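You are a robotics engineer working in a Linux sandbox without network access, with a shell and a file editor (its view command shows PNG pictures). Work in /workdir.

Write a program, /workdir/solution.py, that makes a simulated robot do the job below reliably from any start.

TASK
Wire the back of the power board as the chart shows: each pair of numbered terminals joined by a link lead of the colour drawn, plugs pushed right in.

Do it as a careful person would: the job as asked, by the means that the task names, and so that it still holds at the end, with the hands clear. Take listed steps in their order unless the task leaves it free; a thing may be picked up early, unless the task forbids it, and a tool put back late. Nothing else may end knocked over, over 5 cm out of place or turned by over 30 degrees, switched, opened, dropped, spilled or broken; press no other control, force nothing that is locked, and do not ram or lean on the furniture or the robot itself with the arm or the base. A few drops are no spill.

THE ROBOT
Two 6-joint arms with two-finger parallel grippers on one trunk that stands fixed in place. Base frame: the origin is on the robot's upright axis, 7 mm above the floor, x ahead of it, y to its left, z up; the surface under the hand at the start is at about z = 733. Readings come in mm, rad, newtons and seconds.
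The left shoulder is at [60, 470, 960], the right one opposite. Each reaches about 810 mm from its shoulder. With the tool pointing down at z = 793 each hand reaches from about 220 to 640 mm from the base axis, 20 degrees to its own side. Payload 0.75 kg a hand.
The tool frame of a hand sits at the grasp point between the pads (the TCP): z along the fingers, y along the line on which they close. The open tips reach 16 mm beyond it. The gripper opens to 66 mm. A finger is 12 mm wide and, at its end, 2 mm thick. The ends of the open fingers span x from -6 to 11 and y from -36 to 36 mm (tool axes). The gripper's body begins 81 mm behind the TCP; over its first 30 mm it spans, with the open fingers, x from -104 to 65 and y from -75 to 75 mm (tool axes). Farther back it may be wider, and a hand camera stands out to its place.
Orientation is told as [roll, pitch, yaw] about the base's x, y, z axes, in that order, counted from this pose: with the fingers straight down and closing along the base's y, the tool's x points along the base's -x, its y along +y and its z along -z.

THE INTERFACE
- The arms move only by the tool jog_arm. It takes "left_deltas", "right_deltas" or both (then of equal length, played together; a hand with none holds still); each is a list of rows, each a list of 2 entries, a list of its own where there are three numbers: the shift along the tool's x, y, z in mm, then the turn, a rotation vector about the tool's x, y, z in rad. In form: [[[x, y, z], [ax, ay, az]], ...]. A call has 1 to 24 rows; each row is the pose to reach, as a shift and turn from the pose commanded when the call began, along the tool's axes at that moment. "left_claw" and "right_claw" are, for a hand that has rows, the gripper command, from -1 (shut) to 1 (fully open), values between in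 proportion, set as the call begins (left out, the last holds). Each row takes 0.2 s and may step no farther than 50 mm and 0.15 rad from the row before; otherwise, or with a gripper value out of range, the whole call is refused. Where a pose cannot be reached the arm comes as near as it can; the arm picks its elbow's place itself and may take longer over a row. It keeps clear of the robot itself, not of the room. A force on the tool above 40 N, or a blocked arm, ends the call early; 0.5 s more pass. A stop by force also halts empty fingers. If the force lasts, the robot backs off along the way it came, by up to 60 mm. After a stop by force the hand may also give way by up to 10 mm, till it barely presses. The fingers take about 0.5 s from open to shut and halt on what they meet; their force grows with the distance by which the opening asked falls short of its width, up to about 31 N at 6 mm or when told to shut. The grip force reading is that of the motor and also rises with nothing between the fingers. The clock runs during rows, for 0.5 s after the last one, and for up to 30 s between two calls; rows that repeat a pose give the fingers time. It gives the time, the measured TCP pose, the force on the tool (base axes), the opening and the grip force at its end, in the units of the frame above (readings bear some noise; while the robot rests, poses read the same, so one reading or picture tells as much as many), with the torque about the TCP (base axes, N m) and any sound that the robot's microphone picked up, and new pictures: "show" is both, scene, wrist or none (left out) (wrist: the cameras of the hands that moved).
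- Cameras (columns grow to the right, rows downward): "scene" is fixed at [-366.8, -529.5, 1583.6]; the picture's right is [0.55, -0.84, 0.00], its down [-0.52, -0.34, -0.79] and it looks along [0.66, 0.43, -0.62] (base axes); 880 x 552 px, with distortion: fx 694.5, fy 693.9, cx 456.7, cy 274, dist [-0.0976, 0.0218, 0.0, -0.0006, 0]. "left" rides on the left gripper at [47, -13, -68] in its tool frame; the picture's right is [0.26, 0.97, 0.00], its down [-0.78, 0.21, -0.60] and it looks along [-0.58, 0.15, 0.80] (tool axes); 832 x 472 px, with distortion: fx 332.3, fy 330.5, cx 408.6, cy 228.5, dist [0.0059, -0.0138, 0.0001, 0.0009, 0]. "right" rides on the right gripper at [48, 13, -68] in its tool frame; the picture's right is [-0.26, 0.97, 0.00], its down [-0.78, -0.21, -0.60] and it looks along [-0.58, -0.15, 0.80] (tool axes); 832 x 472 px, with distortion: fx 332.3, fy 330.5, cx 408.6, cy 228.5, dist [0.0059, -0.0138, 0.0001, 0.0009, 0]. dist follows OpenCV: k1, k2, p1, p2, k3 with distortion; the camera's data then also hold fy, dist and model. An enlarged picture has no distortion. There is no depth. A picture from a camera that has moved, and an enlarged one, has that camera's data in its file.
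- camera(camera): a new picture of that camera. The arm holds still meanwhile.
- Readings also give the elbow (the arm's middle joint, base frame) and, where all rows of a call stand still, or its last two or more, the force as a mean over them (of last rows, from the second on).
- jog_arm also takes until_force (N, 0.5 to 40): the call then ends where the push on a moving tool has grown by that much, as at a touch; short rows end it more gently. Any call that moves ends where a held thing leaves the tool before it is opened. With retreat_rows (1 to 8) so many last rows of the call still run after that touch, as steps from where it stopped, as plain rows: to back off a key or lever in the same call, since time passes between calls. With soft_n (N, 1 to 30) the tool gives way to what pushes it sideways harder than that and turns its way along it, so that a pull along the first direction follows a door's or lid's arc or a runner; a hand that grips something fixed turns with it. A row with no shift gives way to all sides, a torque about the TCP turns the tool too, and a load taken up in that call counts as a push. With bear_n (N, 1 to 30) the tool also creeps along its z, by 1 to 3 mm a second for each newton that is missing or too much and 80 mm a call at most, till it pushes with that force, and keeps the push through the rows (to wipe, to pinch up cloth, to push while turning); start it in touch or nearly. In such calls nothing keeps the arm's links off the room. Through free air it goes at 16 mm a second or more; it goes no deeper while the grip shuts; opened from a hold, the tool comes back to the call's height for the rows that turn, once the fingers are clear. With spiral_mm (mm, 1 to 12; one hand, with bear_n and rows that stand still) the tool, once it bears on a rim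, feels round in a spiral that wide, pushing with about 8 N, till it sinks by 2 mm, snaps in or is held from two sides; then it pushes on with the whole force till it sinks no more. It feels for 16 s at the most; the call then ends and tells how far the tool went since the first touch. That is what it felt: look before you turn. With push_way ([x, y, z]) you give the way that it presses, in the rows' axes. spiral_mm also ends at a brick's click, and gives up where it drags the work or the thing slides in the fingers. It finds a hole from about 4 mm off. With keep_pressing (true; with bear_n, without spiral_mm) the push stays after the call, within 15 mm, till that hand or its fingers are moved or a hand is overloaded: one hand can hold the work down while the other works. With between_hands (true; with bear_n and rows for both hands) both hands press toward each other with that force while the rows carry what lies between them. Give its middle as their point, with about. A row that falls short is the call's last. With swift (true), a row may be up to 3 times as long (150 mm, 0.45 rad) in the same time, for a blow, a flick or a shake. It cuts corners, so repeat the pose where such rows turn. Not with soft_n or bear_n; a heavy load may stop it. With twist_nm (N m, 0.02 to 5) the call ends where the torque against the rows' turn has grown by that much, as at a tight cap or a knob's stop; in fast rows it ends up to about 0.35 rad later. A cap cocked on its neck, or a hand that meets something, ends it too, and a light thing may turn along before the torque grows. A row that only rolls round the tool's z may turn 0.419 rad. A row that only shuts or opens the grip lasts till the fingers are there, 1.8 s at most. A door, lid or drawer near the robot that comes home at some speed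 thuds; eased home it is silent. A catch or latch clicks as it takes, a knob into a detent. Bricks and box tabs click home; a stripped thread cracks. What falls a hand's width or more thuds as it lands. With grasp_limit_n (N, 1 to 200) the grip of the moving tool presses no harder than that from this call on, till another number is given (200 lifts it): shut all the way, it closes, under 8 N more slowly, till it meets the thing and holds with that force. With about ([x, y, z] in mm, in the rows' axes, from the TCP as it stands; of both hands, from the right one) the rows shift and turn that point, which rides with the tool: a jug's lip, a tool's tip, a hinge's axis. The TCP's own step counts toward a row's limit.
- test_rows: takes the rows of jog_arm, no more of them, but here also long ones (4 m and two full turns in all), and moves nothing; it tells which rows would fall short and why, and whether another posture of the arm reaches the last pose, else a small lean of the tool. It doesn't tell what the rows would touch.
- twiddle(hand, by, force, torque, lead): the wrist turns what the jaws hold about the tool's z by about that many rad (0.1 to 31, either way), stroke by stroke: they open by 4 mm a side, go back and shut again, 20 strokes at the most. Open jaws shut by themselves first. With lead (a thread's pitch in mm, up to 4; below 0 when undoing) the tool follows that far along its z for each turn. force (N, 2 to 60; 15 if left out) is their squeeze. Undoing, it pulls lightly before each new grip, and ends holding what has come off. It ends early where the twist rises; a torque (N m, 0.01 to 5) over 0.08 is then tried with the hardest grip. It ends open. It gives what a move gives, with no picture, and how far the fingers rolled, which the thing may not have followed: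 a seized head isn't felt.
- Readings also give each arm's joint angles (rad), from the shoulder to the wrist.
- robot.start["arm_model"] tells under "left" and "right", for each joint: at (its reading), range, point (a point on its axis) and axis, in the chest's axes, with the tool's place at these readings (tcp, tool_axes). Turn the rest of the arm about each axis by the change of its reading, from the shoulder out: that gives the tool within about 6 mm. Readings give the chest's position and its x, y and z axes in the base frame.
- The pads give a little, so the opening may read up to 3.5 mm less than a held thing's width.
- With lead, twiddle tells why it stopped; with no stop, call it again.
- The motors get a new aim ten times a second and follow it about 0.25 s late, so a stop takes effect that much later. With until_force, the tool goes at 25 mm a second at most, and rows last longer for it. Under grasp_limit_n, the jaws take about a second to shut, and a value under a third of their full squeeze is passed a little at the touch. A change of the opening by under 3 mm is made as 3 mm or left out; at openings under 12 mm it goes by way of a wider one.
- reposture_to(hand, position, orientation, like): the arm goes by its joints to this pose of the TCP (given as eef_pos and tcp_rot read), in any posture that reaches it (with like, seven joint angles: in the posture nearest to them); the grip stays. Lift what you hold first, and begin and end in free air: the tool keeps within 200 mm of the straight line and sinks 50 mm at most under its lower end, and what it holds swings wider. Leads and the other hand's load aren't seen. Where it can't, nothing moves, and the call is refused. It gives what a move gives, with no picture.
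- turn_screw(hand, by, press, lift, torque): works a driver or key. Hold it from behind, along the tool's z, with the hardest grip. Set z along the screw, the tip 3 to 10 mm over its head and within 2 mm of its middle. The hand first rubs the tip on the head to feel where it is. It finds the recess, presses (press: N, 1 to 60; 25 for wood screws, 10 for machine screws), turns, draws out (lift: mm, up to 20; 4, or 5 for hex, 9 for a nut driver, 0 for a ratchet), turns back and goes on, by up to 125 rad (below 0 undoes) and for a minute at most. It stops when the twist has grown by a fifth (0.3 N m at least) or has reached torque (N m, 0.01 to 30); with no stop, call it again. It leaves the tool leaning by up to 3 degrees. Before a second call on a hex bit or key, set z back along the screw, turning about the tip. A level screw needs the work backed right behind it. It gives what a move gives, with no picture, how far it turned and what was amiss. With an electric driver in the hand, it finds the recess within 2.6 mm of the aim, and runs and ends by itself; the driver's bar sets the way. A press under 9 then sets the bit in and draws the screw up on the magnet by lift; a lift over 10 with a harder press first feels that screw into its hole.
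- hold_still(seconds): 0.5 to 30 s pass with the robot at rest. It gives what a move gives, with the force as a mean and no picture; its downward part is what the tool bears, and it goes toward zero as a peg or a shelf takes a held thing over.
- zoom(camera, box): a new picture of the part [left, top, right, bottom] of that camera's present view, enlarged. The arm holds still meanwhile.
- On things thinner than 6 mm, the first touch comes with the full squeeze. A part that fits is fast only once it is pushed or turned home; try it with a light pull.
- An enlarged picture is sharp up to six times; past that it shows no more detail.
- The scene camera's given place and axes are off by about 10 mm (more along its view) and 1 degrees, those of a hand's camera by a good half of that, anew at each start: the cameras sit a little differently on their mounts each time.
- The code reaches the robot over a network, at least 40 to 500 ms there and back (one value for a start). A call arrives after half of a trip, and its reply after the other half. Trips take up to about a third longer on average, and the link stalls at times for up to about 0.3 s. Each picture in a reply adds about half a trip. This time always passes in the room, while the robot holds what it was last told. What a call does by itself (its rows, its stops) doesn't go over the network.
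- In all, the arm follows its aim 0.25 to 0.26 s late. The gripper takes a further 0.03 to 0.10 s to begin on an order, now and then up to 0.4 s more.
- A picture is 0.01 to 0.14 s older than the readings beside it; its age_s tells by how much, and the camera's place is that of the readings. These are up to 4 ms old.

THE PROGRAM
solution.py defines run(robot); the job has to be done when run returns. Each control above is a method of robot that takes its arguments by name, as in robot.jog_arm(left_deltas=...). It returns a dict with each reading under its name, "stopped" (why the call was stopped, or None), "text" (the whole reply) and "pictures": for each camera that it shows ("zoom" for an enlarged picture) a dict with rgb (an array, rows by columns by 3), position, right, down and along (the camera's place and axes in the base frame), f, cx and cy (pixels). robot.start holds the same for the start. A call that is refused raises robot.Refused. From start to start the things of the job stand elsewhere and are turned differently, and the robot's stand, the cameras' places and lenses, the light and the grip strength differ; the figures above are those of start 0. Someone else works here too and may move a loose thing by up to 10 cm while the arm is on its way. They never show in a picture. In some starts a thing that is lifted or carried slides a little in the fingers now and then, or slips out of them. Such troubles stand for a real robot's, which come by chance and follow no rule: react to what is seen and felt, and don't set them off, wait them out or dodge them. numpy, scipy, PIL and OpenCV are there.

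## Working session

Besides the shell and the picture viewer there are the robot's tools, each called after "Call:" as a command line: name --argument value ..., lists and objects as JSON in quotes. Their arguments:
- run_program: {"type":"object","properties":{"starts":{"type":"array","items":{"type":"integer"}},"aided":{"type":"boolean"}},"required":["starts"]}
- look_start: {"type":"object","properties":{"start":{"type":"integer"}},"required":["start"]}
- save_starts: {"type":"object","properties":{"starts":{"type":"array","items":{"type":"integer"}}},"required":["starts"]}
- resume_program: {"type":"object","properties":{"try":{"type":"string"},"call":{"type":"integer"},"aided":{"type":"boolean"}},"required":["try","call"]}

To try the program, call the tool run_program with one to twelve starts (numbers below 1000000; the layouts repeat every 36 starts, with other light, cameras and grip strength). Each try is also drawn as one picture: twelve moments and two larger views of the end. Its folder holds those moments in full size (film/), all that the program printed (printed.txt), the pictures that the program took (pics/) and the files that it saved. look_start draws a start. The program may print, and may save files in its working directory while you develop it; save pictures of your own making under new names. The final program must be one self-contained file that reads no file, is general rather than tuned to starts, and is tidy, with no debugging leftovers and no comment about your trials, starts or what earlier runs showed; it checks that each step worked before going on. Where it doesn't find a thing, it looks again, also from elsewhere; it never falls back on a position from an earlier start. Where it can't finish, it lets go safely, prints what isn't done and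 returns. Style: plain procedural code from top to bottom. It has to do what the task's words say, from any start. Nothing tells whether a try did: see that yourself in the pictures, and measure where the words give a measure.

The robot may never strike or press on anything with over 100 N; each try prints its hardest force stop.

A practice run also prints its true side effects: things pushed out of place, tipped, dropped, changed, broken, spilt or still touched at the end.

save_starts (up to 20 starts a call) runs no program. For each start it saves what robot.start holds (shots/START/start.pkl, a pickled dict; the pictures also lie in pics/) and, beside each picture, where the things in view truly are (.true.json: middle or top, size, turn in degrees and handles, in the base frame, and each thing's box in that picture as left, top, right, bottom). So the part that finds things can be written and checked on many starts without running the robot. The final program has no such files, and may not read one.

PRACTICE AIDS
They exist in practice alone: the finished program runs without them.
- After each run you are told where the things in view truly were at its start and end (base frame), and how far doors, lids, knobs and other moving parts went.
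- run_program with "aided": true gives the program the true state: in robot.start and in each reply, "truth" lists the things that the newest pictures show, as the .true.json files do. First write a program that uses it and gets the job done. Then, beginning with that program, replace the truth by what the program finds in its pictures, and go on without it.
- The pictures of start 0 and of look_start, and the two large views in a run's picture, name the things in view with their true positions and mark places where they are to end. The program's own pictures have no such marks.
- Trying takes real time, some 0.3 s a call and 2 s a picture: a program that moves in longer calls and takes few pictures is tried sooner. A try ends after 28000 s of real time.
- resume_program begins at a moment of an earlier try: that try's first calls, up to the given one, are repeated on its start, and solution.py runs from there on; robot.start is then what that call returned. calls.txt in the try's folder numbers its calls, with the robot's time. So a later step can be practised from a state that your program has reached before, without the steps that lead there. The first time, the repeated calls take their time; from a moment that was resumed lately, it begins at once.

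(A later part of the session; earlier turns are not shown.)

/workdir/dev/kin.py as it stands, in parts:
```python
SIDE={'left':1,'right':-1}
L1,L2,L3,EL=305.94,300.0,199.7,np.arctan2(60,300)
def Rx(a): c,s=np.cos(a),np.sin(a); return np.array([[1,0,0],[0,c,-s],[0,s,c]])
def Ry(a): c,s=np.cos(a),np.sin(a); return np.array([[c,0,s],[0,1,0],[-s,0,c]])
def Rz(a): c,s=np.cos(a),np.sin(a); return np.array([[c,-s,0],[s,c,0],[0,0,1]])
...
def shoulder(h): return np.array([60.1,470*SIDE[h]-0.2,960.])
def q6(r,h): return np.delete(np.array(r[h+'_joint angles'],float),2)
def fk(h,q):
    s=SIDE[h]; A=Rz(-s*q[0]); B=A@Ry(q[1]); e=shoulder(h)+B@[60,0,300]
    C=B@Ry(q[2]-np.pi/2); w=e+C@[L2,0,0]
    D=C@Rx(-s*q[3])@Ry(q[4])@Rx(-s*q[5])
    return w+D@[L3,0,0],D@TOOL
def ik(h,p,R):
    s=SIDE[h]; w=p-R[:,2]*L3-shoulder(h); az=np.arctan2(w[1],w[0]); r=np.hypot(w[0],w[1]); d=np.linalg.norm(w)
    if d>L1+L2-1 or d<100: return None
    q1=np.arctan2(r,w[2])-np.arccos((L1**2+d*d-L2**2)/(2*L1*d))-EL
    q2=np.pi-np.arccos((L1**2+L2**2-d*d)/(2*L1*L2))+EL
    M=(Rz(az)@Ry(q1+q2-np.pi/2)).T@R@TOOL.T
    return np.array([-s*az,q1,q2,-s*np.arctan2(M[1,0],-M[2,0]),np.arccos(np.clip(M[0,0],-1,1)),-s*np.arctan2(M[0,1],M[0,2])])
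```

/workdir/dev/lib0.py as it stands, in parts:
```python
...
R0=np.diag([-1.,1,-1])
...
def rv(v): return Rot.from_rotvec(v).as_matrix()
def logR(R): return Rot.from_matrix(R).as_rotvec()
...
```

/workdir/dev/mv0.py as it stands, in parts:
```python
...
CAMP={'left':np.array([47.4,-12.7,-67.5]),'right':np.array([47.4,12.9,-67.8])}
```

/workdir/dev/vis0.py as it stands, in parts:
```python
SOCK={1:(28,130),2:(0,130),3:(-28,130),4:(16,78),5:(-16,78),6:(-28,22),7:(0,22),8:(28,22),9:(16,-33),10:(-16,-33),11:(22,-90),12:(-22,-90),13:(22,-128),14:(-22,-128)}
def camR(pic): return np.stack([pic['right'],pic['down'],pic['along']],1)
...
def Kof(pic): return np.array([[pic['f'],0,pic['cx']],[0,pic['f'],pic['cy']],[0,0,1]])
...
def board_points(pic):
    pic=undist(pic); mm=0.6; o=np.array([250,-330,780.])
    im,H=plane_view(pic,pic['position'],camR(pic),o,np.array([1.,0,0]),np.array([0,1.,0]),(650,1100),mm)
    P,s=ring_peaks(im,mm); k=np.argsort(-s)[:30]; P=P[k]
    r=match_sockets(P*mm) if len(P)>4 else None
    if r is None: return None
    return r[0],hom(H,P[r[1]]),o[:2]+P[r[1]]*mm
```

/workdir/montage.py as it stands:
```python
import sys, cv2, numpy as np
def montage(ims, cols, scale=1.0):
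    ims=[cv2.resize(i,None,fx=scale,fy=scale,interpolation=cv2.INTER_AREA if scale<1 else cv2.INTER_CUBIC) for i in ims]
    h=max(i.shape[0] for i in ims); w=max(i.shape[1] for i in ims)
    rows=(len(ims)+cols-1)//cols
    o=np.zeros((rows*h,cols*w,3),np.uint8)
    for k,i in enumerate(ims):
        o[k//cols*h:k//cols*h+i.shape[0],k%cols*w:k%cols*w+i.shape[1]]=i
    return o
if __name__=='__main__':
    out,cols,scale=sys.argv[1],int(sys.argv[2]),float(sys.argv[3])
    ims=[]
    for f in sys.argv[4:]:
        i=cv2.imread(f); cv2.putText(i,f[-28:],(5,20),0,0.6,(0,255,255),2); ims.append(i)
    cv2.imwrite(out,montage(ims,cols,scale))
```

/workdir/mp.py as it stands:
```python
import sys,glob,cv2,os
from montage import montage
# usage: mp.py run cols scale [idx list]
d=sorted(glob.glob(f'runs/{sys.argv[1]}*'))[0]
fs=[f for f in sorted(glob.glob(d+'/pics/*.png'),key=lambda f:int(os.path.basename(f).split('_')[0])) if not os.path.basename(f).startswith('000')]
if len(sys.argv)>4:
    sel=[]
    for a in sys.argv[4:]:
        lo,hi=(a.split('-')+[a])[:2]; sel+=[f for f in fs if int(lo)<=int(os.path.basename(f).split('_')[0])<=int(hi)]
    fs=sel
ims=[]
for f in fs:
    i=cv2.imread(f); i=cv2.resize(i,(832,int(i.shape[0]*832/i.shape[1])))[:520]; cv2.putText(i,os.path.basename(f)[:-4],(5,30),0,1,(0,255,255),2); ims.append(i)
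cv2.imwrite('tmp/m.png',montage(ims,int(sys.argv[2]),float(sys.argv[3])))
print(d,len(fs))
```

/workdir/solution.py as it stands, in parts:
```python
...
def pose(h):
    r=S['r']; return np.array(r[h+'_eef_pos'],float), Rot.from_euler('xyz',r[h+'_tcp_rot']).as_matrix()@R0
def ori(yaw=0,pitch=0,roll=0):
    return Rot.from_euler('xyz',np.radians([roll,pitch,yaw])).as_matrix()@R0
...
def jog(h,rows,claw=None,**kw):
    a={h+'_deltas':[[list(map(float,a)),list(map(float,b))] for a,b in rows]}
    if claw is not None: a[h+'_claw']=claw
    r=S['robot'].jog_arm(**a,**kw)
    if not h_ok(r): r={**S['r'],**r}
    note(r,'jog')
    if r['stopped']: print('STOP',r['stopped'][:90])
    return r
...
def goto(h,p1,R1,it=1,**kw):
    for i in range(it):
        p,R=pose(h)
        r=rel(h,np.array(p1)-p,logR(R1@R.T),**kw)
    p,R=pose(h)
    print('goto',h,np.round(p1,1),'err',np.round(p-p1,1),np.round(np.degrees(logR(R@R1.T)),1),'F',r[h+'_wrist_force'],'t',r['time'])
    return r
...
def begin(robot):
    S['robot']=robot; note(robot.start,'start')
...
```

Call:
run_program --starts '[1,29,12]'

```text
start 1: the program ran to its end; ended at 172 s after 162 calls; force stops 0; side effects: none; picture: runs/006_start1/film.png
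truly, at the start (base frame, mm): yellow link lead middle [718.0, 501.0, 732.0]; yellow link plug middle [652.0, 546.0, 735.0], turned 67.0 degrees; yellow link plug middle [639.0, 516.0, 735.0], turned 67.0 degrees; green link lead middle [478.0, 468.0, 744.0]; green link plug middle [363.0, 466.0, 747.0], turned 99.0 degrees; green link plug middle [367.0, 435.0, 747.0], turned 95.0 degrees; red link lead middle [461.0, 403.0, 744.0]; red link plug middle [390.0, 425.0, 747.0], turned 95.0 degrees; red link plug middle [396.0, 355.0, 747.0], turned 110.0 degrees; black link lead middle [490.0, 338.0, 744.0]; black link plug middle [379.0, 329.0, 747.0], turned 100.0 degrees; black link plug middle [400.0, 241.0, 747.0], turned 121.0 degrees; yellow link lead middle [594.0, -442.0, 732.0]; yellow link plug middle [505.0, -420.0, 735.0], turned 94.0 degrees; yellow link plug middle [531.0, -487.0, 735.0], turned 93.0 degrees; black link lead middle [562.0, -141.0, 744.0]
truly, at the end (base frame, mm): yellow link lead middle [718.0, 501.0, 732.0]; yellow link plug middle [652.0, 546.0, 735.0], turned 67.0 degrees; yellow link plug middle [639.0, 516.0, 735.0], turned 67.0 degrees; green link lead middle [478.0, 468.0, 744.0]; green link plug middle [363.0, 466.0, 747.0], turned 99.0 degrees; green link plug middle [367.0, 435.0, 747.0], turned 95.0 degrees; red link lead middle [461.0, 403.0, 744.0]; red link plug middle [390.0, 425.0, 747.0], turned 95.0 degrees; red link plug middle [396.0, 355.0, 747.0], turned 110.0 degrees; black link lead middle [490.0, 338.0, 744.0]; black link plug middle [379.0, 329.0, 747.0], turned 100.0 degrees; black link plug middle [400.0, 241.0, 747.0], turned 121.0 degrees; yellow link lead middle [594.0, -442.0, 732.0]; yellow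 link plug middle [505.0, -420.0, 735.0], turned 94.0 degrees; black link lead middle [562.0, -141.0, 744.0]; black link plug middle [482.0, -127.0, 747.0], turned 156.0 degrees
[536.79650218  48.97492854 780.        ]

start 29: the program ran to its end; ended at 209 s after 161 calls; force stops 0; side effects: none; picture: runs/006_start29/film.png
truly, at the start (base frame, mm): yellow link lead middle [595.0, 432.0, 734.0]; yellow link plug middle [567.0, 507.0, 736.0], turned 57.0 degrees; yellow link plug middle [511.0, 457.0, 736.0], turned 44.0 degrees; green link lead middle [386.0, 223.0, 746.0]; green link plug middle [325.0, 293.0, 748.0], turned 86.0 degrees; green link plug middle [277.0, 285.0, 748.0], turned 66.0 degrees; red link lead middle [361.0, 199.0, 745.0]; red link plug middle [291.0, 212.0, 748.0], turned 92.0 degrees; red link plug middle [292.0, 182.0, 748.0], turned 92.0 degrees; black link lead middle [394.0, 108.0, 745.0]; black link plug middle [308.0, 158.0, 748.0], turned 65.0 degrees; black link plug middle [271.0, 119.0, 748.0], turned 40.0 degrees; yellow link lead middle [634.0, -641.0, 736.0]; yellow link plug middle [549.0, -651.0, 737.0], turned 96.0 degrees; yellow link plug middle [573.0, -627.0, 736.0], turned 71.0 degrees; black link lead middle [400.0, -324.0, 746.0]
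truly, at the end (base frame, mm): yellow link lead middle [595.0, 432.0, 734.0]; yellow link plug middle [567.0, 507.0, 736.0], turned 57.0 degrees; yellow link plug middle [511.0, 457.0, 736.0], turned 44.0 degrees; green link lead middle [386.0, 223.0, 746.0]; green link plug middle [325.0, 293.0, 748.0], turned 86.0 degrees; green link plug middle [277.0, 285.0, 748.0], turned 66.0 degrees; red link lead middle [361.0, 199.0, 745.0]; red link plug middle [291.0, 212.0, 748.0], turned 92.0 degrees; red link plug middle [292.0, 182.0, 748.0], turned 92.0 degrees; black link lead middle [394.0, 108.0, 745.0]; black link plug middle [308.0, 158.0, 748.0], turned 65.0 degrees; black link plug middle [271.0, 119.0, 748.0], turned 40.0 degrees; yellow link lead middle [634.0, -641.0, 736.0]; yellow link plug middle [549.0, -651.0, 737.0], turned 96.0 degrees; yellow link plug middle [573.0, -627.0, 736.0], turned 71.0 degrees; black link lead middle [400.0, -324.0, 746.0]
[417.31766846 -91.79129574 780.        ]

start 12: the program ran to its end; ended at 176 s after 161 calls; force stops 0; side effects: none; picture: runs/006_start12/film.png
truly, at the start (base frame, mm): yellow link lead middle [353.0, 694.0, 734.0]; yellow link plug middle [271.0, 676.0, 737.0], turned 133.0 degrees; yellow link plug middle [325.0, 608.0, 737.0], turned 147.0 degrees; green link lead middle [365.0, 385.0, 748.0]; green link plug middle [305.0, 446.0, 749.0], turned 27.0 degrees; green link plug middle [250.0, 441.0, 749.0], turned 80.0 degrees; red link lead middle [327.0, 370.0, 746.0]; red link plug middle [237.0, 418.0, 749.0], turned 61.0 degrees; red link plug middle [300.0, 347.0, 749.0], turned 62.0 degrees; black link lead middle [349.0, 292.0, 746.0]; black link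 plug middle [239.0, 333.0, 749.0], turned 29.0 degrees; black link plug middle [277.0, 280.0, 749.0], turned 22.0 degrees; yellow link lead middle [415.0, -490.0, 734.0]; yellow link plug middle [333.0, -466.0, 737.0], turned 99.0 degrees; yellow link plug middle [350.0, -515.0, 737.0], turned 60.0 degrees; black link lead middle [419.0, -173.0, 746.0]
truly, at the end (base frame, mm): yellow link lead middle [353.0, 694.0, 734.0]; yellow link plug middle [271.0, 676.0, 737.0], turned 133.0 degrees; yellow link plug middle [325.0, 608.0, 737.0], turned 147.0 degrees; green link lead middle [365.0, 385.0, 748.0]; green link plug middle [305.0, 446.0, 749.0], turned 27.0 degrees; green link plug middle [250.0, 441.0, 749.0], turned 80.0 degrees; red link lead middle [327.0, 370.0, 746.0]; red link plug middle [237.0, 418.0, 749.0], turned 61.0 degrees; red link plug middle [300.0, 347.0, 749.0], turned 62.0 degrees; black link lead middle [349.0, 292.0, 746.0]; black link plug middle [239.0, 333.0, 749.0], turned 29.0 degrees; black link plug middle [277.0, 280.0, 749.0], turned 22.0 degrees; yellow link lead middle [415.0, -490.0, 734.0]; yellow link plug middle [333.0, -466.0, 737.0], turned 99.0 degrees; yellow link plug middle [350.0, -515.0, 737.0], turned 60.0 degrees; black link lead middle [419.0, -173.0, 746.0]
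[377.07470673  83.73737325 780.        ]
```

```bash
cd /workdir; cat > ld.py <<'E'
import glob,os,json
for f in ('lib0','kin','vis0','mv0'): exec(open(f'dev/{f}.py').read())
def loadpic(f):
    pic={k:(np.array(v) if isinstance(v,list) else v) for k,v in json.load(open(f[:-4]+'.json')).items()}
    pic['rgb']=cv2.imread(f)[...,::-1].copy(); return pic
def runpics(d):
    return [f for f in sorted(glob.glob(d+'/pics/*.png'),key=lambda f:int(os.path.basename(f).split('_')[0])) if not os.path.basename(f).startswith('000')]
E
cat > t3.py <<'E'
exec(open('ld.py').read())
from scipy.optimize import least_squares
D={}
for s in (1,29,12):
    d=f'runs/006_start{s}'; log=pickle.load(open(d+'/log.pkl','rb')); fs=runpics(d); k=0; obs=[]; hist=[]
    for tag,r in log:
        if tag.startswith('shot'):
            pic=loadpic(fs[k]); k+=1; h=tag.split()[1]; m=board_points(pic)
            if m is not None and len(m[0])>=7: obs.append(dict(h=h,f=fs[k-1],ids=m[0],uv=m[1],K=Kof(pic),hist=[q6(x,h) for x in hist],r=hist[-1],pic={a:b for a,b in pic.items() if a!='rgb'}))
        else: hist.append(r)
    M=np.array([SOCK[k]+(0,) for k in range(1,15)],float)
    for o in obs:
        Rc=camR(o['pic']); o['x']=np.r_[logR(Rc.T),Rc.T@(np.array([450,0,780])-o['pic']['position'])]
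        ok,rv_,t=cv2.solvePnP(M[o['ids']],o['uv'],o['K'],None,flags=cv2.SOLVEPNP_IPPE); o['x']=np.r_[rv_.ravel(),t.ravel()]
    def pj(o,x,M):
        P=(M[o['ids']]@rv(x[:3]).T+x[3:])@o['K'].T; return (P[:,:2]/P[:,2:]-o['uv']).ravel()
    def res(x):
        Mx=x[:42].reshape(14,3); return np.concatenate([pj(o,x[42+6*i:48+6*i],Mx) for i,o in enumerate(obs)]+[(Mx-M).ravel()*0.05])
    x=least_squares(res,np.r_[M.ravel(),np.concatenate([o['x'] for o in obs])],loss='soft_l1',f_scale=0.5,x_scale='jac',max_nfev=20).x
    M=x[:42].reshape(14,3); print(s,len(obs),'rms',np.sqrt(np.mean(res(x)**2)),np.median(abs(res(x)))); print(np.round(M.T,1))
    for i,o in enumerate(obs): o['x']=x[42+6*i:48+6*i]
    D[s]=(M,obs)
pickle.dump(D,open('tmp/ba.pkl','wb'))
E
time python3 t3.py; python3 mp.py 006_start29 4 0.45 1-45
```

```text
1 60 rms 0.07860723281444507 0.033536934505519866
[[ 2.77e+01 -0.00e+00 -2.77e+01  1.58e+01 -1.58e+01 -2.77e+01  0.00e+00
   2.78e+01  1.59e+01 -1.58e+01  2.17e+01 -2.18e+01  2.17e+01 -2.17e+01]
 [ 1.30e+02  1.30e+02  1.30e+02  7.77e+01  7.77e+01  2.24e+01  2.24e+01
   2.24e+01 -3.30e+01 -3.30e+01 -9.04e+01 -9.04e+01 -1.28e+02 -1.28e+02]
 [ 0.00e+00  0.00e+00  0.00e+00 -0.00e+00 -0.00e+00 -0.00e+00 -0.00e+00
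  -1.00e-01 -0.00e+00 -0.00e+00  1.00e-01 -0.00e+00  1.00e-01 -0.00e+00]]
29 69 rms 0.07245496492478667 0.02649289243033337
[[  27.7   -0.   -27.7   15.8  -15.8  -27.7    0.    27.7   15.8  -15.8
    21.7  -21.8   21.7  -21.8]
 [ 130.1  130.1  130.1   77.7   77.7   22.4   22.3   22.3  -33.   -33.
   -90.4  -90.4 -128.  -127.9]
 [   0.     0.     0.    -0.    -0.    -0.    -0.    -0.    -0.    -0.
     0.     0.     0.     0. ]]
12 68 rms 0.10090248352927479 0.03777571897929022
[[ 2.770e+01 -1.000e-01 -2.770e+01  1.580e+01 -1.580e+01 -2.760e+01
   0.000e+00  2.770e+01  1.580e+01 -1.580e+01  2.170e+01 -2.180e+01
   2.170e+01 -2.180e+01]
 [ 1.301e+02  1.301e+02  1.301e+02  7.770e+01  7.770e+01  2.240e+01
   2.230e+01  2.230e+01 -3.310e+01 -3.300e+01 -9.040e+01 -9.040e+01
  -1.280e+02 -1.279e+02]
 [-0.000e+00  1.000e-01 -0.000e+00 -0.000e+00 -0.000e+00 -0.000e+00
  -0.000e+00 -0.000e+00 -0.000e+00 -0.000e+00  0.000e+00  0.000e+00
   0.000e+00  0.000e+00]]
runs/006_start29 17
real	0m47.114s
user	0m53.842s
sys	0m1.536s
```

View /workdir/tmp/m.png

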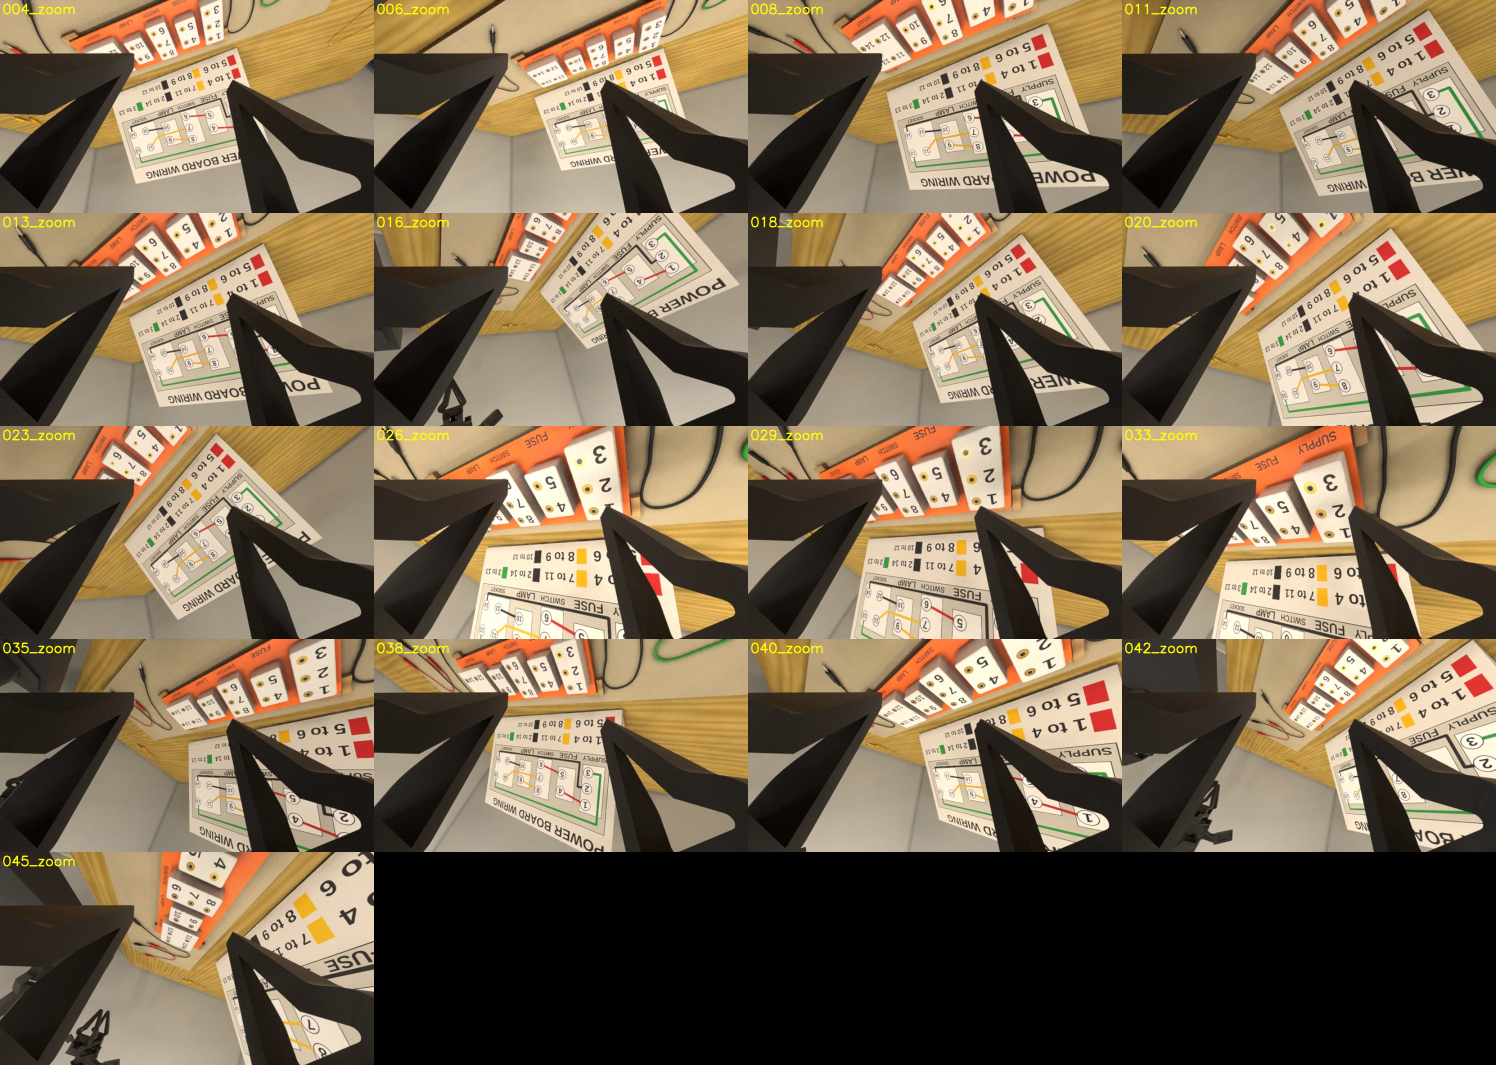

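```bash
cd /workdir; cat > t4.py <<'E'
exec(open('ld.py').read())
from scipy.optimize import least_squares
np.set_printoptions(suppress=True,linewidth=200,precision=2)
D=pickle.load(open('tmp/ba.pkl','rb'))
def chain(h,q):
    s=SIDE[h]; A=Rz(-s*q[0]); B=A@Ry(q[1]); o=shoulder(h); e=o+B@[60,0,300]
    C=B@Ry(q[2]-np.pi/2); w=e+C@[L2,0,0]; D1=C@Rx(-s*q[3]); D2=D1@Ry(q[4]); D3=D2@Rx(-s*q[5])
    ax=np.array([[0,0,-s],A[:,1],A[:,1],-s*C[:,0],D1[:,1],-s*D2[:,0]]); pts=np.array([o,o,e,w,w,w])
    # gravity torques, point masses
    m=[(0.8,o+B@[30,0,200],1),(0.75,e+C@[190,0,0],2),(0.85,w+D3@[95,0,12],5)]
    tau=np.zeros(6)
    for mass,c,last in m:
        for j in range(last+1): tau[j]+=np.cross((c-pts[j])/1000,[0,0,-9.81*mass])@ax[j]
    return tau
def play(hist,w=0.01):
    s=np.zeros(6)
    for a,b in zip(hist,hist[1:]): s=np.clip(s+(b-a)/w,-1,1)
    return s
if __name__=='__main__':
  for s,(M,obs) in D.items():
    for o in obs:
        h=o['h']; o['q']=ik(h,np.array(o['r'][h+'_eef_pos']),Rot.from_euler('xyz',o['r'][h+'_tcp_rot']).as_matrix()@R0); o['tau']=chain(h,o['q']); o['dir']=play(o['hist'])
        p,R=fk(h,o['q']); o['cp']=R.T@(o['pic']['position']-p); o['cR']=R.T@camR(o['pic'])
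    for feat in ((),('g',),('g','b'),('g','b','sg')):
        def res(x,full=False):
            Rb=Rz(x[3]); out=[]
            for o in obs:
                h=o['h']; y=x[5:35] if h=='left' else x[35:65]
                q=o['q']+y[:6]
                if 'g' in feat: q=q+y[12:18]*o['tau']*0.01
                if 'b' in feat: q=q+y[18:24]*o['dir']
                if 'sg' in feat: q=q+y[24:30]*np.tanh(o['tau']/0.05)
                p,R=fk(h,q); C=p+R@(CAMP[h]+y[6:9]*100); Rc=R@rv(y[9:12])@o['cR']
                Rm=rv(o['x'][:3]); t=o['x'][3:]*x[4]
                out.append(np.r_[Rc@t+C-x[:3],logR(Rc@Rm@Rb.T)*250])
            out=np.array(out)
            return out if full else np.r_[out.ravel(),x[5:]*10]
        x0=np.r_[450,0,780,0,1,np.zeros(60)]
        x=least_squares(res,x0,loss='soft_l1',x_scale='jac',max_nfev=25).x; r=res(x,True)
        print(s,feat,'rms',np.sqrt((r**2).mean(0)),'board',x[:5])
        if len(feat)!=1:
          for y in (x[5:35],x[35:65]): print('   off',np.degrees(y[:6]),'cam',y[6:9]*100,np.degrees(y[9:12]),*(['g',np.degrees(y[12:18]*.01),'b',np.degrees(y[18:24]),'sg',np.degrees(y[24:])] if feat else []))
E
time python3 t4.py
```

```text
1 () rms [0.56 0.42 0.63 0.46 0.84 0.49] board [528.12 104.06 780.83   0.13   1.  ]
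   off [ 0.88  0.65 -0.19 -5.3   3.41  3.39] cam [ 3.05 -4.93 -2.83] [ 0.9   0.2  -2.06]
   off [ 0.52  0.01 -0.    0.91 -0.42  0.36] cam [-2.38  3.41  1.17] [ 0.1   0.18 -0.69]
1 ('g',) rms [0.56 0.59 0.56 0.47 0.63 0.63] board [530.21 103.03 778.99   0.13   1.  ]
1 ('g', 'b') rms [0.49 0.4  0.43 0.45 0.77 0.49] board [529.02 104.13 780.09   0.13   1.  ]
   off [ 0.82  1.13 -0.48 -5.29  3.45  3.34] cam [ 3.22 -4.83 -2.73] [ 0.93  0.17 -2.02] g [ 0.   -0.04  0.02  0.03 -0.   -0.  ] b [ 0.   -0.    0.04 -0.04  0.04 -0.02] sg [-0. -0.  0. -0.  0.  0.]
   off [ 0.47  0.33 -0.08  0.91 -0.42  0.34] cam [-2.36  3.28  0.93] [ 0.08  0.18 -0.68] g [-0.   -0.02 -0.02  0.    0.   -0.  ] b [-0.    0.02  0.04  0.03  0.02 -0.01] sg [0. 0. 0. 0. 0. 0.]
1 ('g', 'b', 'sg') rms [0.53 0.42 0.4  0.39 0.74 0.48] board [528.22 104.99 780.19   0.13   1.  ]
   off [ 0.81  0.35 -0.08 -5.33  3.47  2.96] cam [ 3.24 -5.32 -2.34] [ 0.93  0.15 -2.47] g [-0.   -0.02  0.02  0.01 -0.01 -0.  ] b [ 0.   -0.01  0.04 -0.01  0.02 -0.02] sg [-0.    0.35 -0.08  0.09 -0.07 -0.1 ]
   off [ 0.55  0.21 -0.08  0.92 -0.42 -0.03] cam [-2.59  3.69  0.87] [ 0.09  0.18 -0.29] g [-0.   -0.02 -0.02  0.    0.   -0.  ] b [-0.    0.02  0.04  0.03  0.03 -0.02] sg [-0.    0.21 -0.08 -0.01  0.01 -0.02]
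29 () rms [0.49 0.63 0.64 0.46 0.72 0.3 ] board [422.07 -90.12 780.86   0.03   0.95]
   off [ 1.99  0.65 -0.56 -5.11 -1.29  0.99] cam [-4.62  0.   -1.78] [-0.6  -0.22 -0.67]
   off [ 0.51  0.34 -0.48 -2.3   0.48 -1.64] cam [  9.1    4.71 -10.01] [-0.34  0.79 -2.48]
29 ('g',) rms [0.49 0.59 0.59 0.51 0.69 0.27] board [423.07 -89.7  780.48   0.03   0.95]
29 ('g', 'b') rms [0.37 0.52 0.49 0.54 0.67 0.27] board [423.39 -89.81 780.49   0.03   0.95]
   off [ 1.87  1.04 -0.66 -5.08 -1.29  0.89] cam [-4.66  0.27 -2.11] [-0.56 -0.23 -0.65] g [ 0.   -0.03 -0.01 -0.01  0.    0.  ] b [-0.01  0.01  0.05  0.03  0.02 -0.01] sg [-0. -0.  0. -0. -0. -0.]
   off [ 0.41  0.7  -0.69 -2.32  0.53 -1.7 ] cam [ 9.13  4.63 -9.79] [-0.37  0.81 -2.52] g [ 0.   -0.03 -0.01  0.01  0.    0.  ] b [ 0.    0.01  0.04  0.04  0.02 -0.  ] sg [0. 0. 0. 0. 0. 0.]
29 ('g', 'b', 'sg') rms [0.37 0.53 0.49 0.53 0.67 0.27] board [423.42 -89.94 780.58   0.03   0.95]
   off [ 1.88  0.54 -0.35 -5.08 -1.31  0.89] cam [-4.67  0.26 -2.22] [-0.57 -0.22 -0.64] g [ 0.   -0.03 -0.02 -0.    0.   -0.  ] b [-0.01  0.01  0.05  0.02  0.02 -0.01] sg [-0.    0.54 -0.35 -0.02  0.02  0.06]
   off [ 0.4   0.34 -0.34 -2.32  0.53 -1.7 ] cam [ 9.12  4.59 -9.84] [-0.37  0.81 -2.52] g [-0.   -0.03 -0.01  0.01  0.   -0.  ] b [ 0.    0.01  0.04  0.04  0.02 -0.  ] sg [ 0.    0.34 -0.34  0.    0.    0.  ]
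12 () rms [0.39 0.43 0.61 0.63 0.92 0.38] board [392.16  72.72 784.36   0.06   0.98]
   off [-0.61 -0.18  0.05  1.82  0.2  -0.72] cam [ 4.79  2.04 -8.18] [ 0.26 -0.16 -0.14]
   off [-0.2  -0.27 -0.16  0.41  0.85  0.76] cam [-2.61 -5.24  4.52] [-0.43 -0.12  1.93]
12 ('g',) rms [0.4  0.42 0.61 0.59 0.92 0.34] board [391.97  73.27 784.58   0.07   0.98]
12 ('g', 'b') rms [0.36 0.38 0.57 0.59 0.93 0.35] board [391.99  73.24 784.59   0.07   0.98]
   off [-0.62 -0.38  0.22  1.82  0.18 -0.71] cam [ 4.82  2.05 -8.41] [ 0.27 -0.15 -0.16] g [ 0.    0.02 -0.02 -0.03  0.   -0.  ] b [-0.    0.01  0.02  0.02  0.01 -0.  ] sg [ 0. -0.  0.  0. -0.  0.]
   off [-0.17 -0.13 -0.31  0.41  0.87  0.77] cam [-2.68 -5.18  4.36] [-0.42 -0.12  1.92] g [ 0.   -0.01  0.01 -0.01  0.01 -0.  ] b [-0.    0.02  0.05  0.01  0.   -0.01] sg [0. 0. 0. 0. 0. 0.]
12 ('g', 'b', 'sg') rms [0.37 0.37 0.57 0.57 0.91 0.34] board [391.98  73.19 784.88   0.07   0.98]
   off [-0.62 -0.19  0.1   1.83  0.17 -0.7 ] cam [ 4.78  2.02 -8.67] [ 0.26 -0.14 -0.16] g [-0.    0.02 -0.01 -0.02  0.01 -0.  ] b [0.   0.01 0.02 0.01 0.01 0.  ] sg [-0.   -0.19  0.1  -0.04 -0.02 -0.02]
   off [-0.16 -0.06 -0.16  0.42  0.8   0.77] cam [-2.72 -5.21  4.09] [-0.42 -0.11  1.93] g [ 0.   -0.01  0.01  0.    0.    0.  ] b [-0.01  0.02  0.05  0.    0.   -0.01] sg [-0.   -0.06 -0.16 -0.03  0.08 -0.04]
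real	1m24.969s
user	1m46.577s
sys	0m0.064s
```

```bash
cd /workdir; cat > dev/e5.py <<'E'
def run(robot):
    begin(robot); out=[]
    for h in ('left','right'):
        s=SIDE[h]; cmd=pose(h); qc=ik(h,*cmd)
        def go(q1,n=None,hold=0):
            nonlocal cmd,qc
            n=n or 1+int(abs(q1-qc).max()/0.06)
            p,R=cmd; path=[fk(h,qc+(q1-qc)*k/n) for k in list(range(1,n+1))+[n]*hold]
            r=jog(h,[(R.T@(a-p),logR(R.T@b)) for a,b in path]); cmd=path[-1]; qc=q1
            out.append((h,qc,ik(h,*pose(h)),q6(r,h),r[h+'_wrist_force']))
        for P,R in (((450,s*100,880),ori(-s*30,-25)),((330,s*300,830),ori(0,0))):
            q=ik(h,np.array(P,float),R); go(q); go(q,hold=5)
            for a in list(range(1,7))+list(range(5,-9,-1))+list(range(-7,1)):
                go(q+a*np.array([.002,.002,.002,.004,.004,.004]))
        go(ik(h,np.array([300,s*400,1000.]),ori(0,0)))
    pickle.dump(out,open('fr.pkl','wb'))
    try: print(open('/workdir/mp.py').read()[:20])
    except Exception as e: print(repr(e))
E
sed -i '/^    try: print/,$d' dev/e5.py
cat dev/{lib0,kin,vis0,mv0,e5}.py > solution.py
```

```text
(no output)
```

Call:
run_program --starts '[1]'

```text
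start 1: the program ran to its end; ended at 131 s after 122 calls; force stops 0; side effects: none; picture: runs/007_start1/film.png
truly, at the start (base frame, mm): yellow link lead middle [718.0, 501.0, 732.0]; yellow link plug middle [652.0, 546.0, 735.0], turned 67.0 degrees; yellow link plug middle [639.0, 516.0, 735.0], turned 67.0 degrees; green link lead middle [478.0, 468.0, 744.0]; green link plug middle [363.0, 466.0, 747.0], turned 99.0 degrees; green link plug middle [367.0, 435.0, 747.0], turned 95.0 degrees; red link lead middle [461.0, 403.0, 744.0]; red link plug middle [390.0, 425.0, 747.0], turned 95.0 degrees; red link plug middle [396.0, 355.0, 747.0], turned 110.0 degrees; black link lead middle [490.0, 338.0, 744.0]; black link plug middle [379.0, 329.0, 747.0], turned 100.0 degrees; black link plug middle [400.0, 241.0, 747.0], turned 121.0 degrees; yellow link lead middle [594.0, -442.0, 732.0]; yellow link plug middle [505.0, -420.0, 735.0], turned 94.0 degrees; yellow link plug middle [531.0, -487.0, 735.0], turned 93.0 degrees; black link lead middle [562.0, -141.0, 744.0]
truly, at the end (base frame, mm): yellow link lead middle [718.0, 501.0, 732.0]; yellow link plug middle [652.0, 546.0, 735.0], turned 67.0 degrees; yellow link plug middle [639.0, 516.0, 735.0], turned 67.0 degrees; green link lead middle [478.0, 468.0, 744.0]; green link plug middle [363.0, 466.0, 747.0], turned 99.0 degrees; green link plug middle [367.0, 435.0, 747.0], turned 95.0 degrees; red link lead middle [461.0, 403.0, 744.0]; red link plug middle [390.0, 425.0, 747.0], turned 95.0 degrees; red link plug middle [396.0, 355.0, 747.0], turned 110.0 degrees; black link lead middle [490.0, 338.0, 744.0]; black link plug middle [379.0, 329.0, 747.0], turned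 100.0 degrees; black link plug middle [400.0, 241.0, 747.0], turned 121.0 degrees; yellow link lead middle [594.0, -442.0, 732.0]; yellow link plug middle [505.0, -420.0, 735.0], turned 94.0 degrees; yellow link plug middle [531.0, -487.0, 735.0], turned 93.0 degrees; black link lead middle [562.0, -141.0, 744.0]
```

```bash
cd /workdir; python3 - <<'E'
import pickle,numpy as np,glob
np.set_printoptions(suppress=True,linewidth=200,precision=1)
o=pickle.load(open(glob.glob('runs/007*')[0]+'/fr.pkl','rb'))
for k in (0,30,61):
  q0=o[k][1]; print(o[k][0],np.round(q0,2).tolist())
  for h,qc,q,qr,F in o[k:k+30]: print('%3.0f'%((qc-q0)[0]*1000),' '.join('%5.1f'%v for v in (q-q0)*1000),F)
E
```

```text
left [0.8, 0.47, 1.58, -0.19, 0.68, 0.4]
  0   1.3  -1.6  -1.2  -6.1  15.8   8.8 [-4.7, 4.4, 1.3]
  0   1.3  -1.2  -1.9  -6.0  16.1   8.7 [-5.2, 4.4, 1.3]
  2   1.2  -0.6  -2.8  -6.1  13.2  10.5 [-3.1, 2.4, 0.9]
  4   1.4   3.6  -2.7   7.3  14.8   7.2 [-3.5, 2.4, 0.3]
  6   5.2   3.6  -1.5   6.2  14.9  12.6 [0.7, 0.4, 1.4]
  8   4.9   4.9  -0.4  14.6  24.2  14.4 [-1.2, 2.3, 2.0]
 10   9.1   6.9   0.4  14.0  22.5  20.9 [-0.2, 0.1, 1.8]
 12   9.1   8.0   3.0  25.2  28.5  17.6 [-0.6, 0.3, 0.4]
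 10   9.7   8.1   4.7  14.2  24.4  26.6 [0.7, -1.3, 2.3]
  8   8.8   7.4   5.8  16.8  23.3  15.6 [-1.9, 1.5, 1.1]
  6   9.7   8.6   3.7   7.1  22.6  20.9 [-2.4, 3.6, 1.2]
  4   5.8   8.1   3.9   9.2  13.6   5.5 [-1.3, 1.0, -0.6]
  2   3.9   8.3   4.3   5.8   6.3   6.5 [-0.1, -0.7, -0.1]
  0   4.0   8.8   1.3  -2.2   8.9   7.9 [-1.9, 1.1, -0.3]
 -2  -0.9   8.3   0.5  -3.8   2.8  -8.2 [0.3, -1.0, -0.7]
 -4  -1.1   8.3   0.6  -7.6  -1.7  -6.2 [-0.4, 0.3, -1.9]
 -6  -3.3   8.4   0.1  -8.6  -6.5  -8.3 [0.3, -1.4, -1.3]
 -8  -4.2   8.0  -0.1 -18.1 -11.1 -12.5 [-1.2, 0.1, -2.5]
-10  -7.8   8.3  -5.6 -18.7 -13.2 -15.7 [1.0, -0.7, -3.3]
-12  -9.3   7.8  -5.9 -25.9 -22.6 -19.3 [2.5, -2.8, -2.5]
-14 -14.1   7.5 -12.7 -27.2 -20.6 -26.9 [1.6, -2.2, -1.6]
-16 -14.2   6.5 -14.1 -43.4 -27.2 -19.5 [4.5, -4.7, -2.5]
-14 -13.9   6.1 -12.9 -39.4 -21.4 -20.7 [3.2, -3.4, -2.1]
-12 -13.6   5.9 -12.2 -38.3 -21.2 -20.4 [1.3, -1.8, -3.0]
-10 -14.3   6.4 -10.4 -19.9 -19.1 -27.5 [3.2, -2.7, -2.4]
 -8 -13.0   7.1 -10.4 -21.4 -12.8 -21.6 [1.9, -2.7, -1.5]
 -6 -12.4   6.4  -9.3 -13.8 -10.7 -16.3 [2.8, -2.4, -1.6]
 -4  -9.6   6.9  -6.5 -13.1  -3.3 -12.3 [1.7, -0.7, -1.7]
 -2  -7.8   6.7  -6.4  -1.9  -1.7 -12.3 [4.0, -4.2, 0.4]
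  0  -7.5   6.7  -4.0  -0.9  -1.2 -12.5 [2.1, -1.7, -0.7]
left [0.56, 0.17, 2.2, -0.0, 0.77, 0.56]
  0   4.0   6.3 -11.1  -0.6   9.8  -2.5 [4.5, -3.4, -3.6]
  0   4.2   5.2  -9.4  -0.6   9.2  -2.4 [4.0, -3.6, -3.4]
  2   4.2   6.2  -3.6   4.4   9.7   5.0 [2.7, -2.3, -2.9]
  4   4.1   6.9  -2.7   8.7  11.0   2.9 [3.3, -2.9, -0.2]
  6   4.1   6.4   1.5  10.3  12.5   6.6 [3.9, -2.0, -1.8]
  8   5.8   6.0   4.1  12.0  15.5  14.1 [3.2, -1.2, -0.3]
 10   7.4   7.4   4.5  13.2  18.0  22.9 [2.6, -1.0, 0.8]
 12   8.4   6.3   8.2  25.5  26.5  20.0 [0.3, 0.6, 0.4]
 10  10.1   6.6   8.4  22.2  20.4  25.0 [2.4, -0.9, 1.1]
  8   9.6   6.1   9.2  19.5  17.8  18.5 [0.8, -0.2, 0.0]
  6   7.6   7.4   8.3  12.9   7.2  12.2 [1.8, -1.1, -0.3]
  4   5.9   6.1   8.4   9.6  12.2  12.8 [-1.5, 1.0, -1.6]
  2   2.9   5.7   7.8   4.6   4.6   1.5 [0.1, -0.4, -2.3]
  0   2.6   5.7   5.4   1.6   0.1   1.4 [1.1, -0.3, -2.9]
 -2  -0.3   6.1   2.2  -2.3  -1.4   1.4 [-0.8, 0.0, -2.7]
 -4  -1.0   5.5   1.2 -10.1  -4.7  -4.7 [0.0, 0.2, -1.8]
 -6  -1.0   5.0   1.0 -12.4  -6.6  -4.0 [0.6, -0.5, -4.1]
 -8  -6.7   4.2  -4.4 -12.9 -10.7 -16.4 [-1.1, -0.5, -3.7]
-10  -6.7   1.1  -7.7 -18.5 -14.9 -16.4 [1.7, -1.4, -3.5]
-12 -11.4  -0.1  -8.8 -20.2 -21.1 -27.8 [0.6, -0.9, -3.7]
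-14 -12.6  -1.0 -12.5 -23.2 -22.3 -28.9 [0.2, -0.9, -2.9]
-16 -12.9  -5.9 -14.1 -26.4 -26.0 -31.0 [1.1, -1.3, -3.4]
-14 -14.5  -5.7 -14.2 -27.8 -27.8 -31.6 [3.4, -0.5, -2.9]
-12 -13.6  -5.9 -13.3 -22.5 -21.4 -24.5 [1.9, -0.9, -4.3]
-10  -9.2  -6.1 -13.6 -23.7 -21.8 -16.3 [3.9, -2.7, -2.6]
 -8  -8.1  -5.2 -13.1 -18.4  -9.0 -13.9 [1.4, -0.6, -1.5]
 -6  -8.2  -5.8  -9.3 -17.1 -10.4 -12.0 [3.6, -1.4, -0.9]
 -4  -5.7  -6.2  -9.0 -14.0  -4.7  -6.7 [3.1, -1.0, -1.9]
 -2  -4.4  -5.6  -6.1  -0.6  -2.1  -5.0 [0.4, -1.9, -1.4]
  0  -4.6  -5.3  -5.7  -0.4   3.0  -4.3 [0.2, 0.1, -0.1]
right [0.8, 0.47, 1.58, -0.19, 0.68, 0.4]
  0   1.2  20.8  -8.7  14.8   4.4  -3.0 [5.4, 7.0, -2.1]
  0   1.6  19.7  -7.0  10.9   2.7  -0.4 [6.0, 6.4, -1.3]
  2   1.3  19.0  -1.7  14.3   0.2  -2.0 [5.9, 6.3, -1.3]
  4   1.6  19.5   1.5  20.0   3.6  -3.8 [3.1, 2.7, -1.6]
  6   4.7  18.0   3.8  18.9   3.9  11.0 [5.3, 4.4, -1.2]
  8   5.3  18.6   2.4  25.3  12.7  12.1 [1.5, 2.4, -1.9]
 10   8.1  19.1   3.4  31.1  13.8  11.4 [2.7, 2.9, -1.2]
 12  10.5  18.6   6.4  32.1  11.8  21.4 [2.6, 3.1, -0.2]
 10  11.2  18.1   6.3  34.1  19.6  12.4 [1.2, 0.5, -1.2]
  8  10.1  19.9   3.8  29.9  20.5  14.4 [0.5, 0.3, -0.7]
  6   7.7  18.5   6.2  25.0  12.2  10.5 [1.4, 2.4, -0.6]
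  4   3.1  19.8   3.8  28.5  11.5  -5.9 [1.0, 1.6, -1.0]
  2   2.5  19.2   4.8  16.0   4.7  -1.3 [0.9, 0.5, -3.0]
  0   1.0  19.1   4.2  15.5   3.5  -8.9 [0.1, 0.7, -2.9]
 -2  -0.5  19.3   4.9   5.9  -5.8  -5.5 [0.5, 1.3, -2.8]
 -4  -3.7  19.0   1.7   4.0 -12.5 -11.8 [1.9, 1.9, -2.2]
 -6  -5.4  17.3  -4.4   4.6 -11.0 -21.0 [1.4, 1.2, -3.4]
 -8  -5.5  13.4  -6.1  -8.1 -18.3 -15.2 [2.2, 2.7, -3.1]
-10  -8.6  12.8  -6.3  -9.7 -19.4 -25.8 [0.5, 0.7, -3.6]
-12 -10.0   9.3  -5.2 -14.8 -25.5 -27.7 [0.1, 0.7, -3.9]
-14 -12.0   5.1  -9.1 -18.3 -27.0 -30.1 [2.0, 2.0, -2.9]
-16 -13.9   5.5 -16.1 -19.5 -27.7 -41.3 [-0.9, -0.2, -3.8]
-14 -13.4   5.7 -16.4 -23.1 -26.6 -31.8 [2.4, 2.3, -3.2]
-12 -13.5   5.3 -15.7 -20.0 -26.2 -23.7 [3.1, 2.6, -1.8]
-10 -11.9   5.1 -14.9 -11.9 -22.3 -24.3 [1.8, 1.9, -2.0]
 -8  -9.6   5.4 -14.6  -9.2 -22.4 -23.4 [4.2, 4.1, -0.7]
 -6  -6.3   5.3 -14.0  -8.5 -17.7 -12.9 [4.9, 4.7, -1.7]
 -4  -4.9   4.8 -10.1  -2.4 -15.1 -10.7 [4.3, 3.6, -0.6]
 -2  -5.3   4.5  -4.6   7.6 -11.2 -13.9 [2.4, 2.8, -1.1]
  0  -5.0   5.1  -4.8  15.6  -6.1 -17.1 [1.2, 1.4, 0.2]
```

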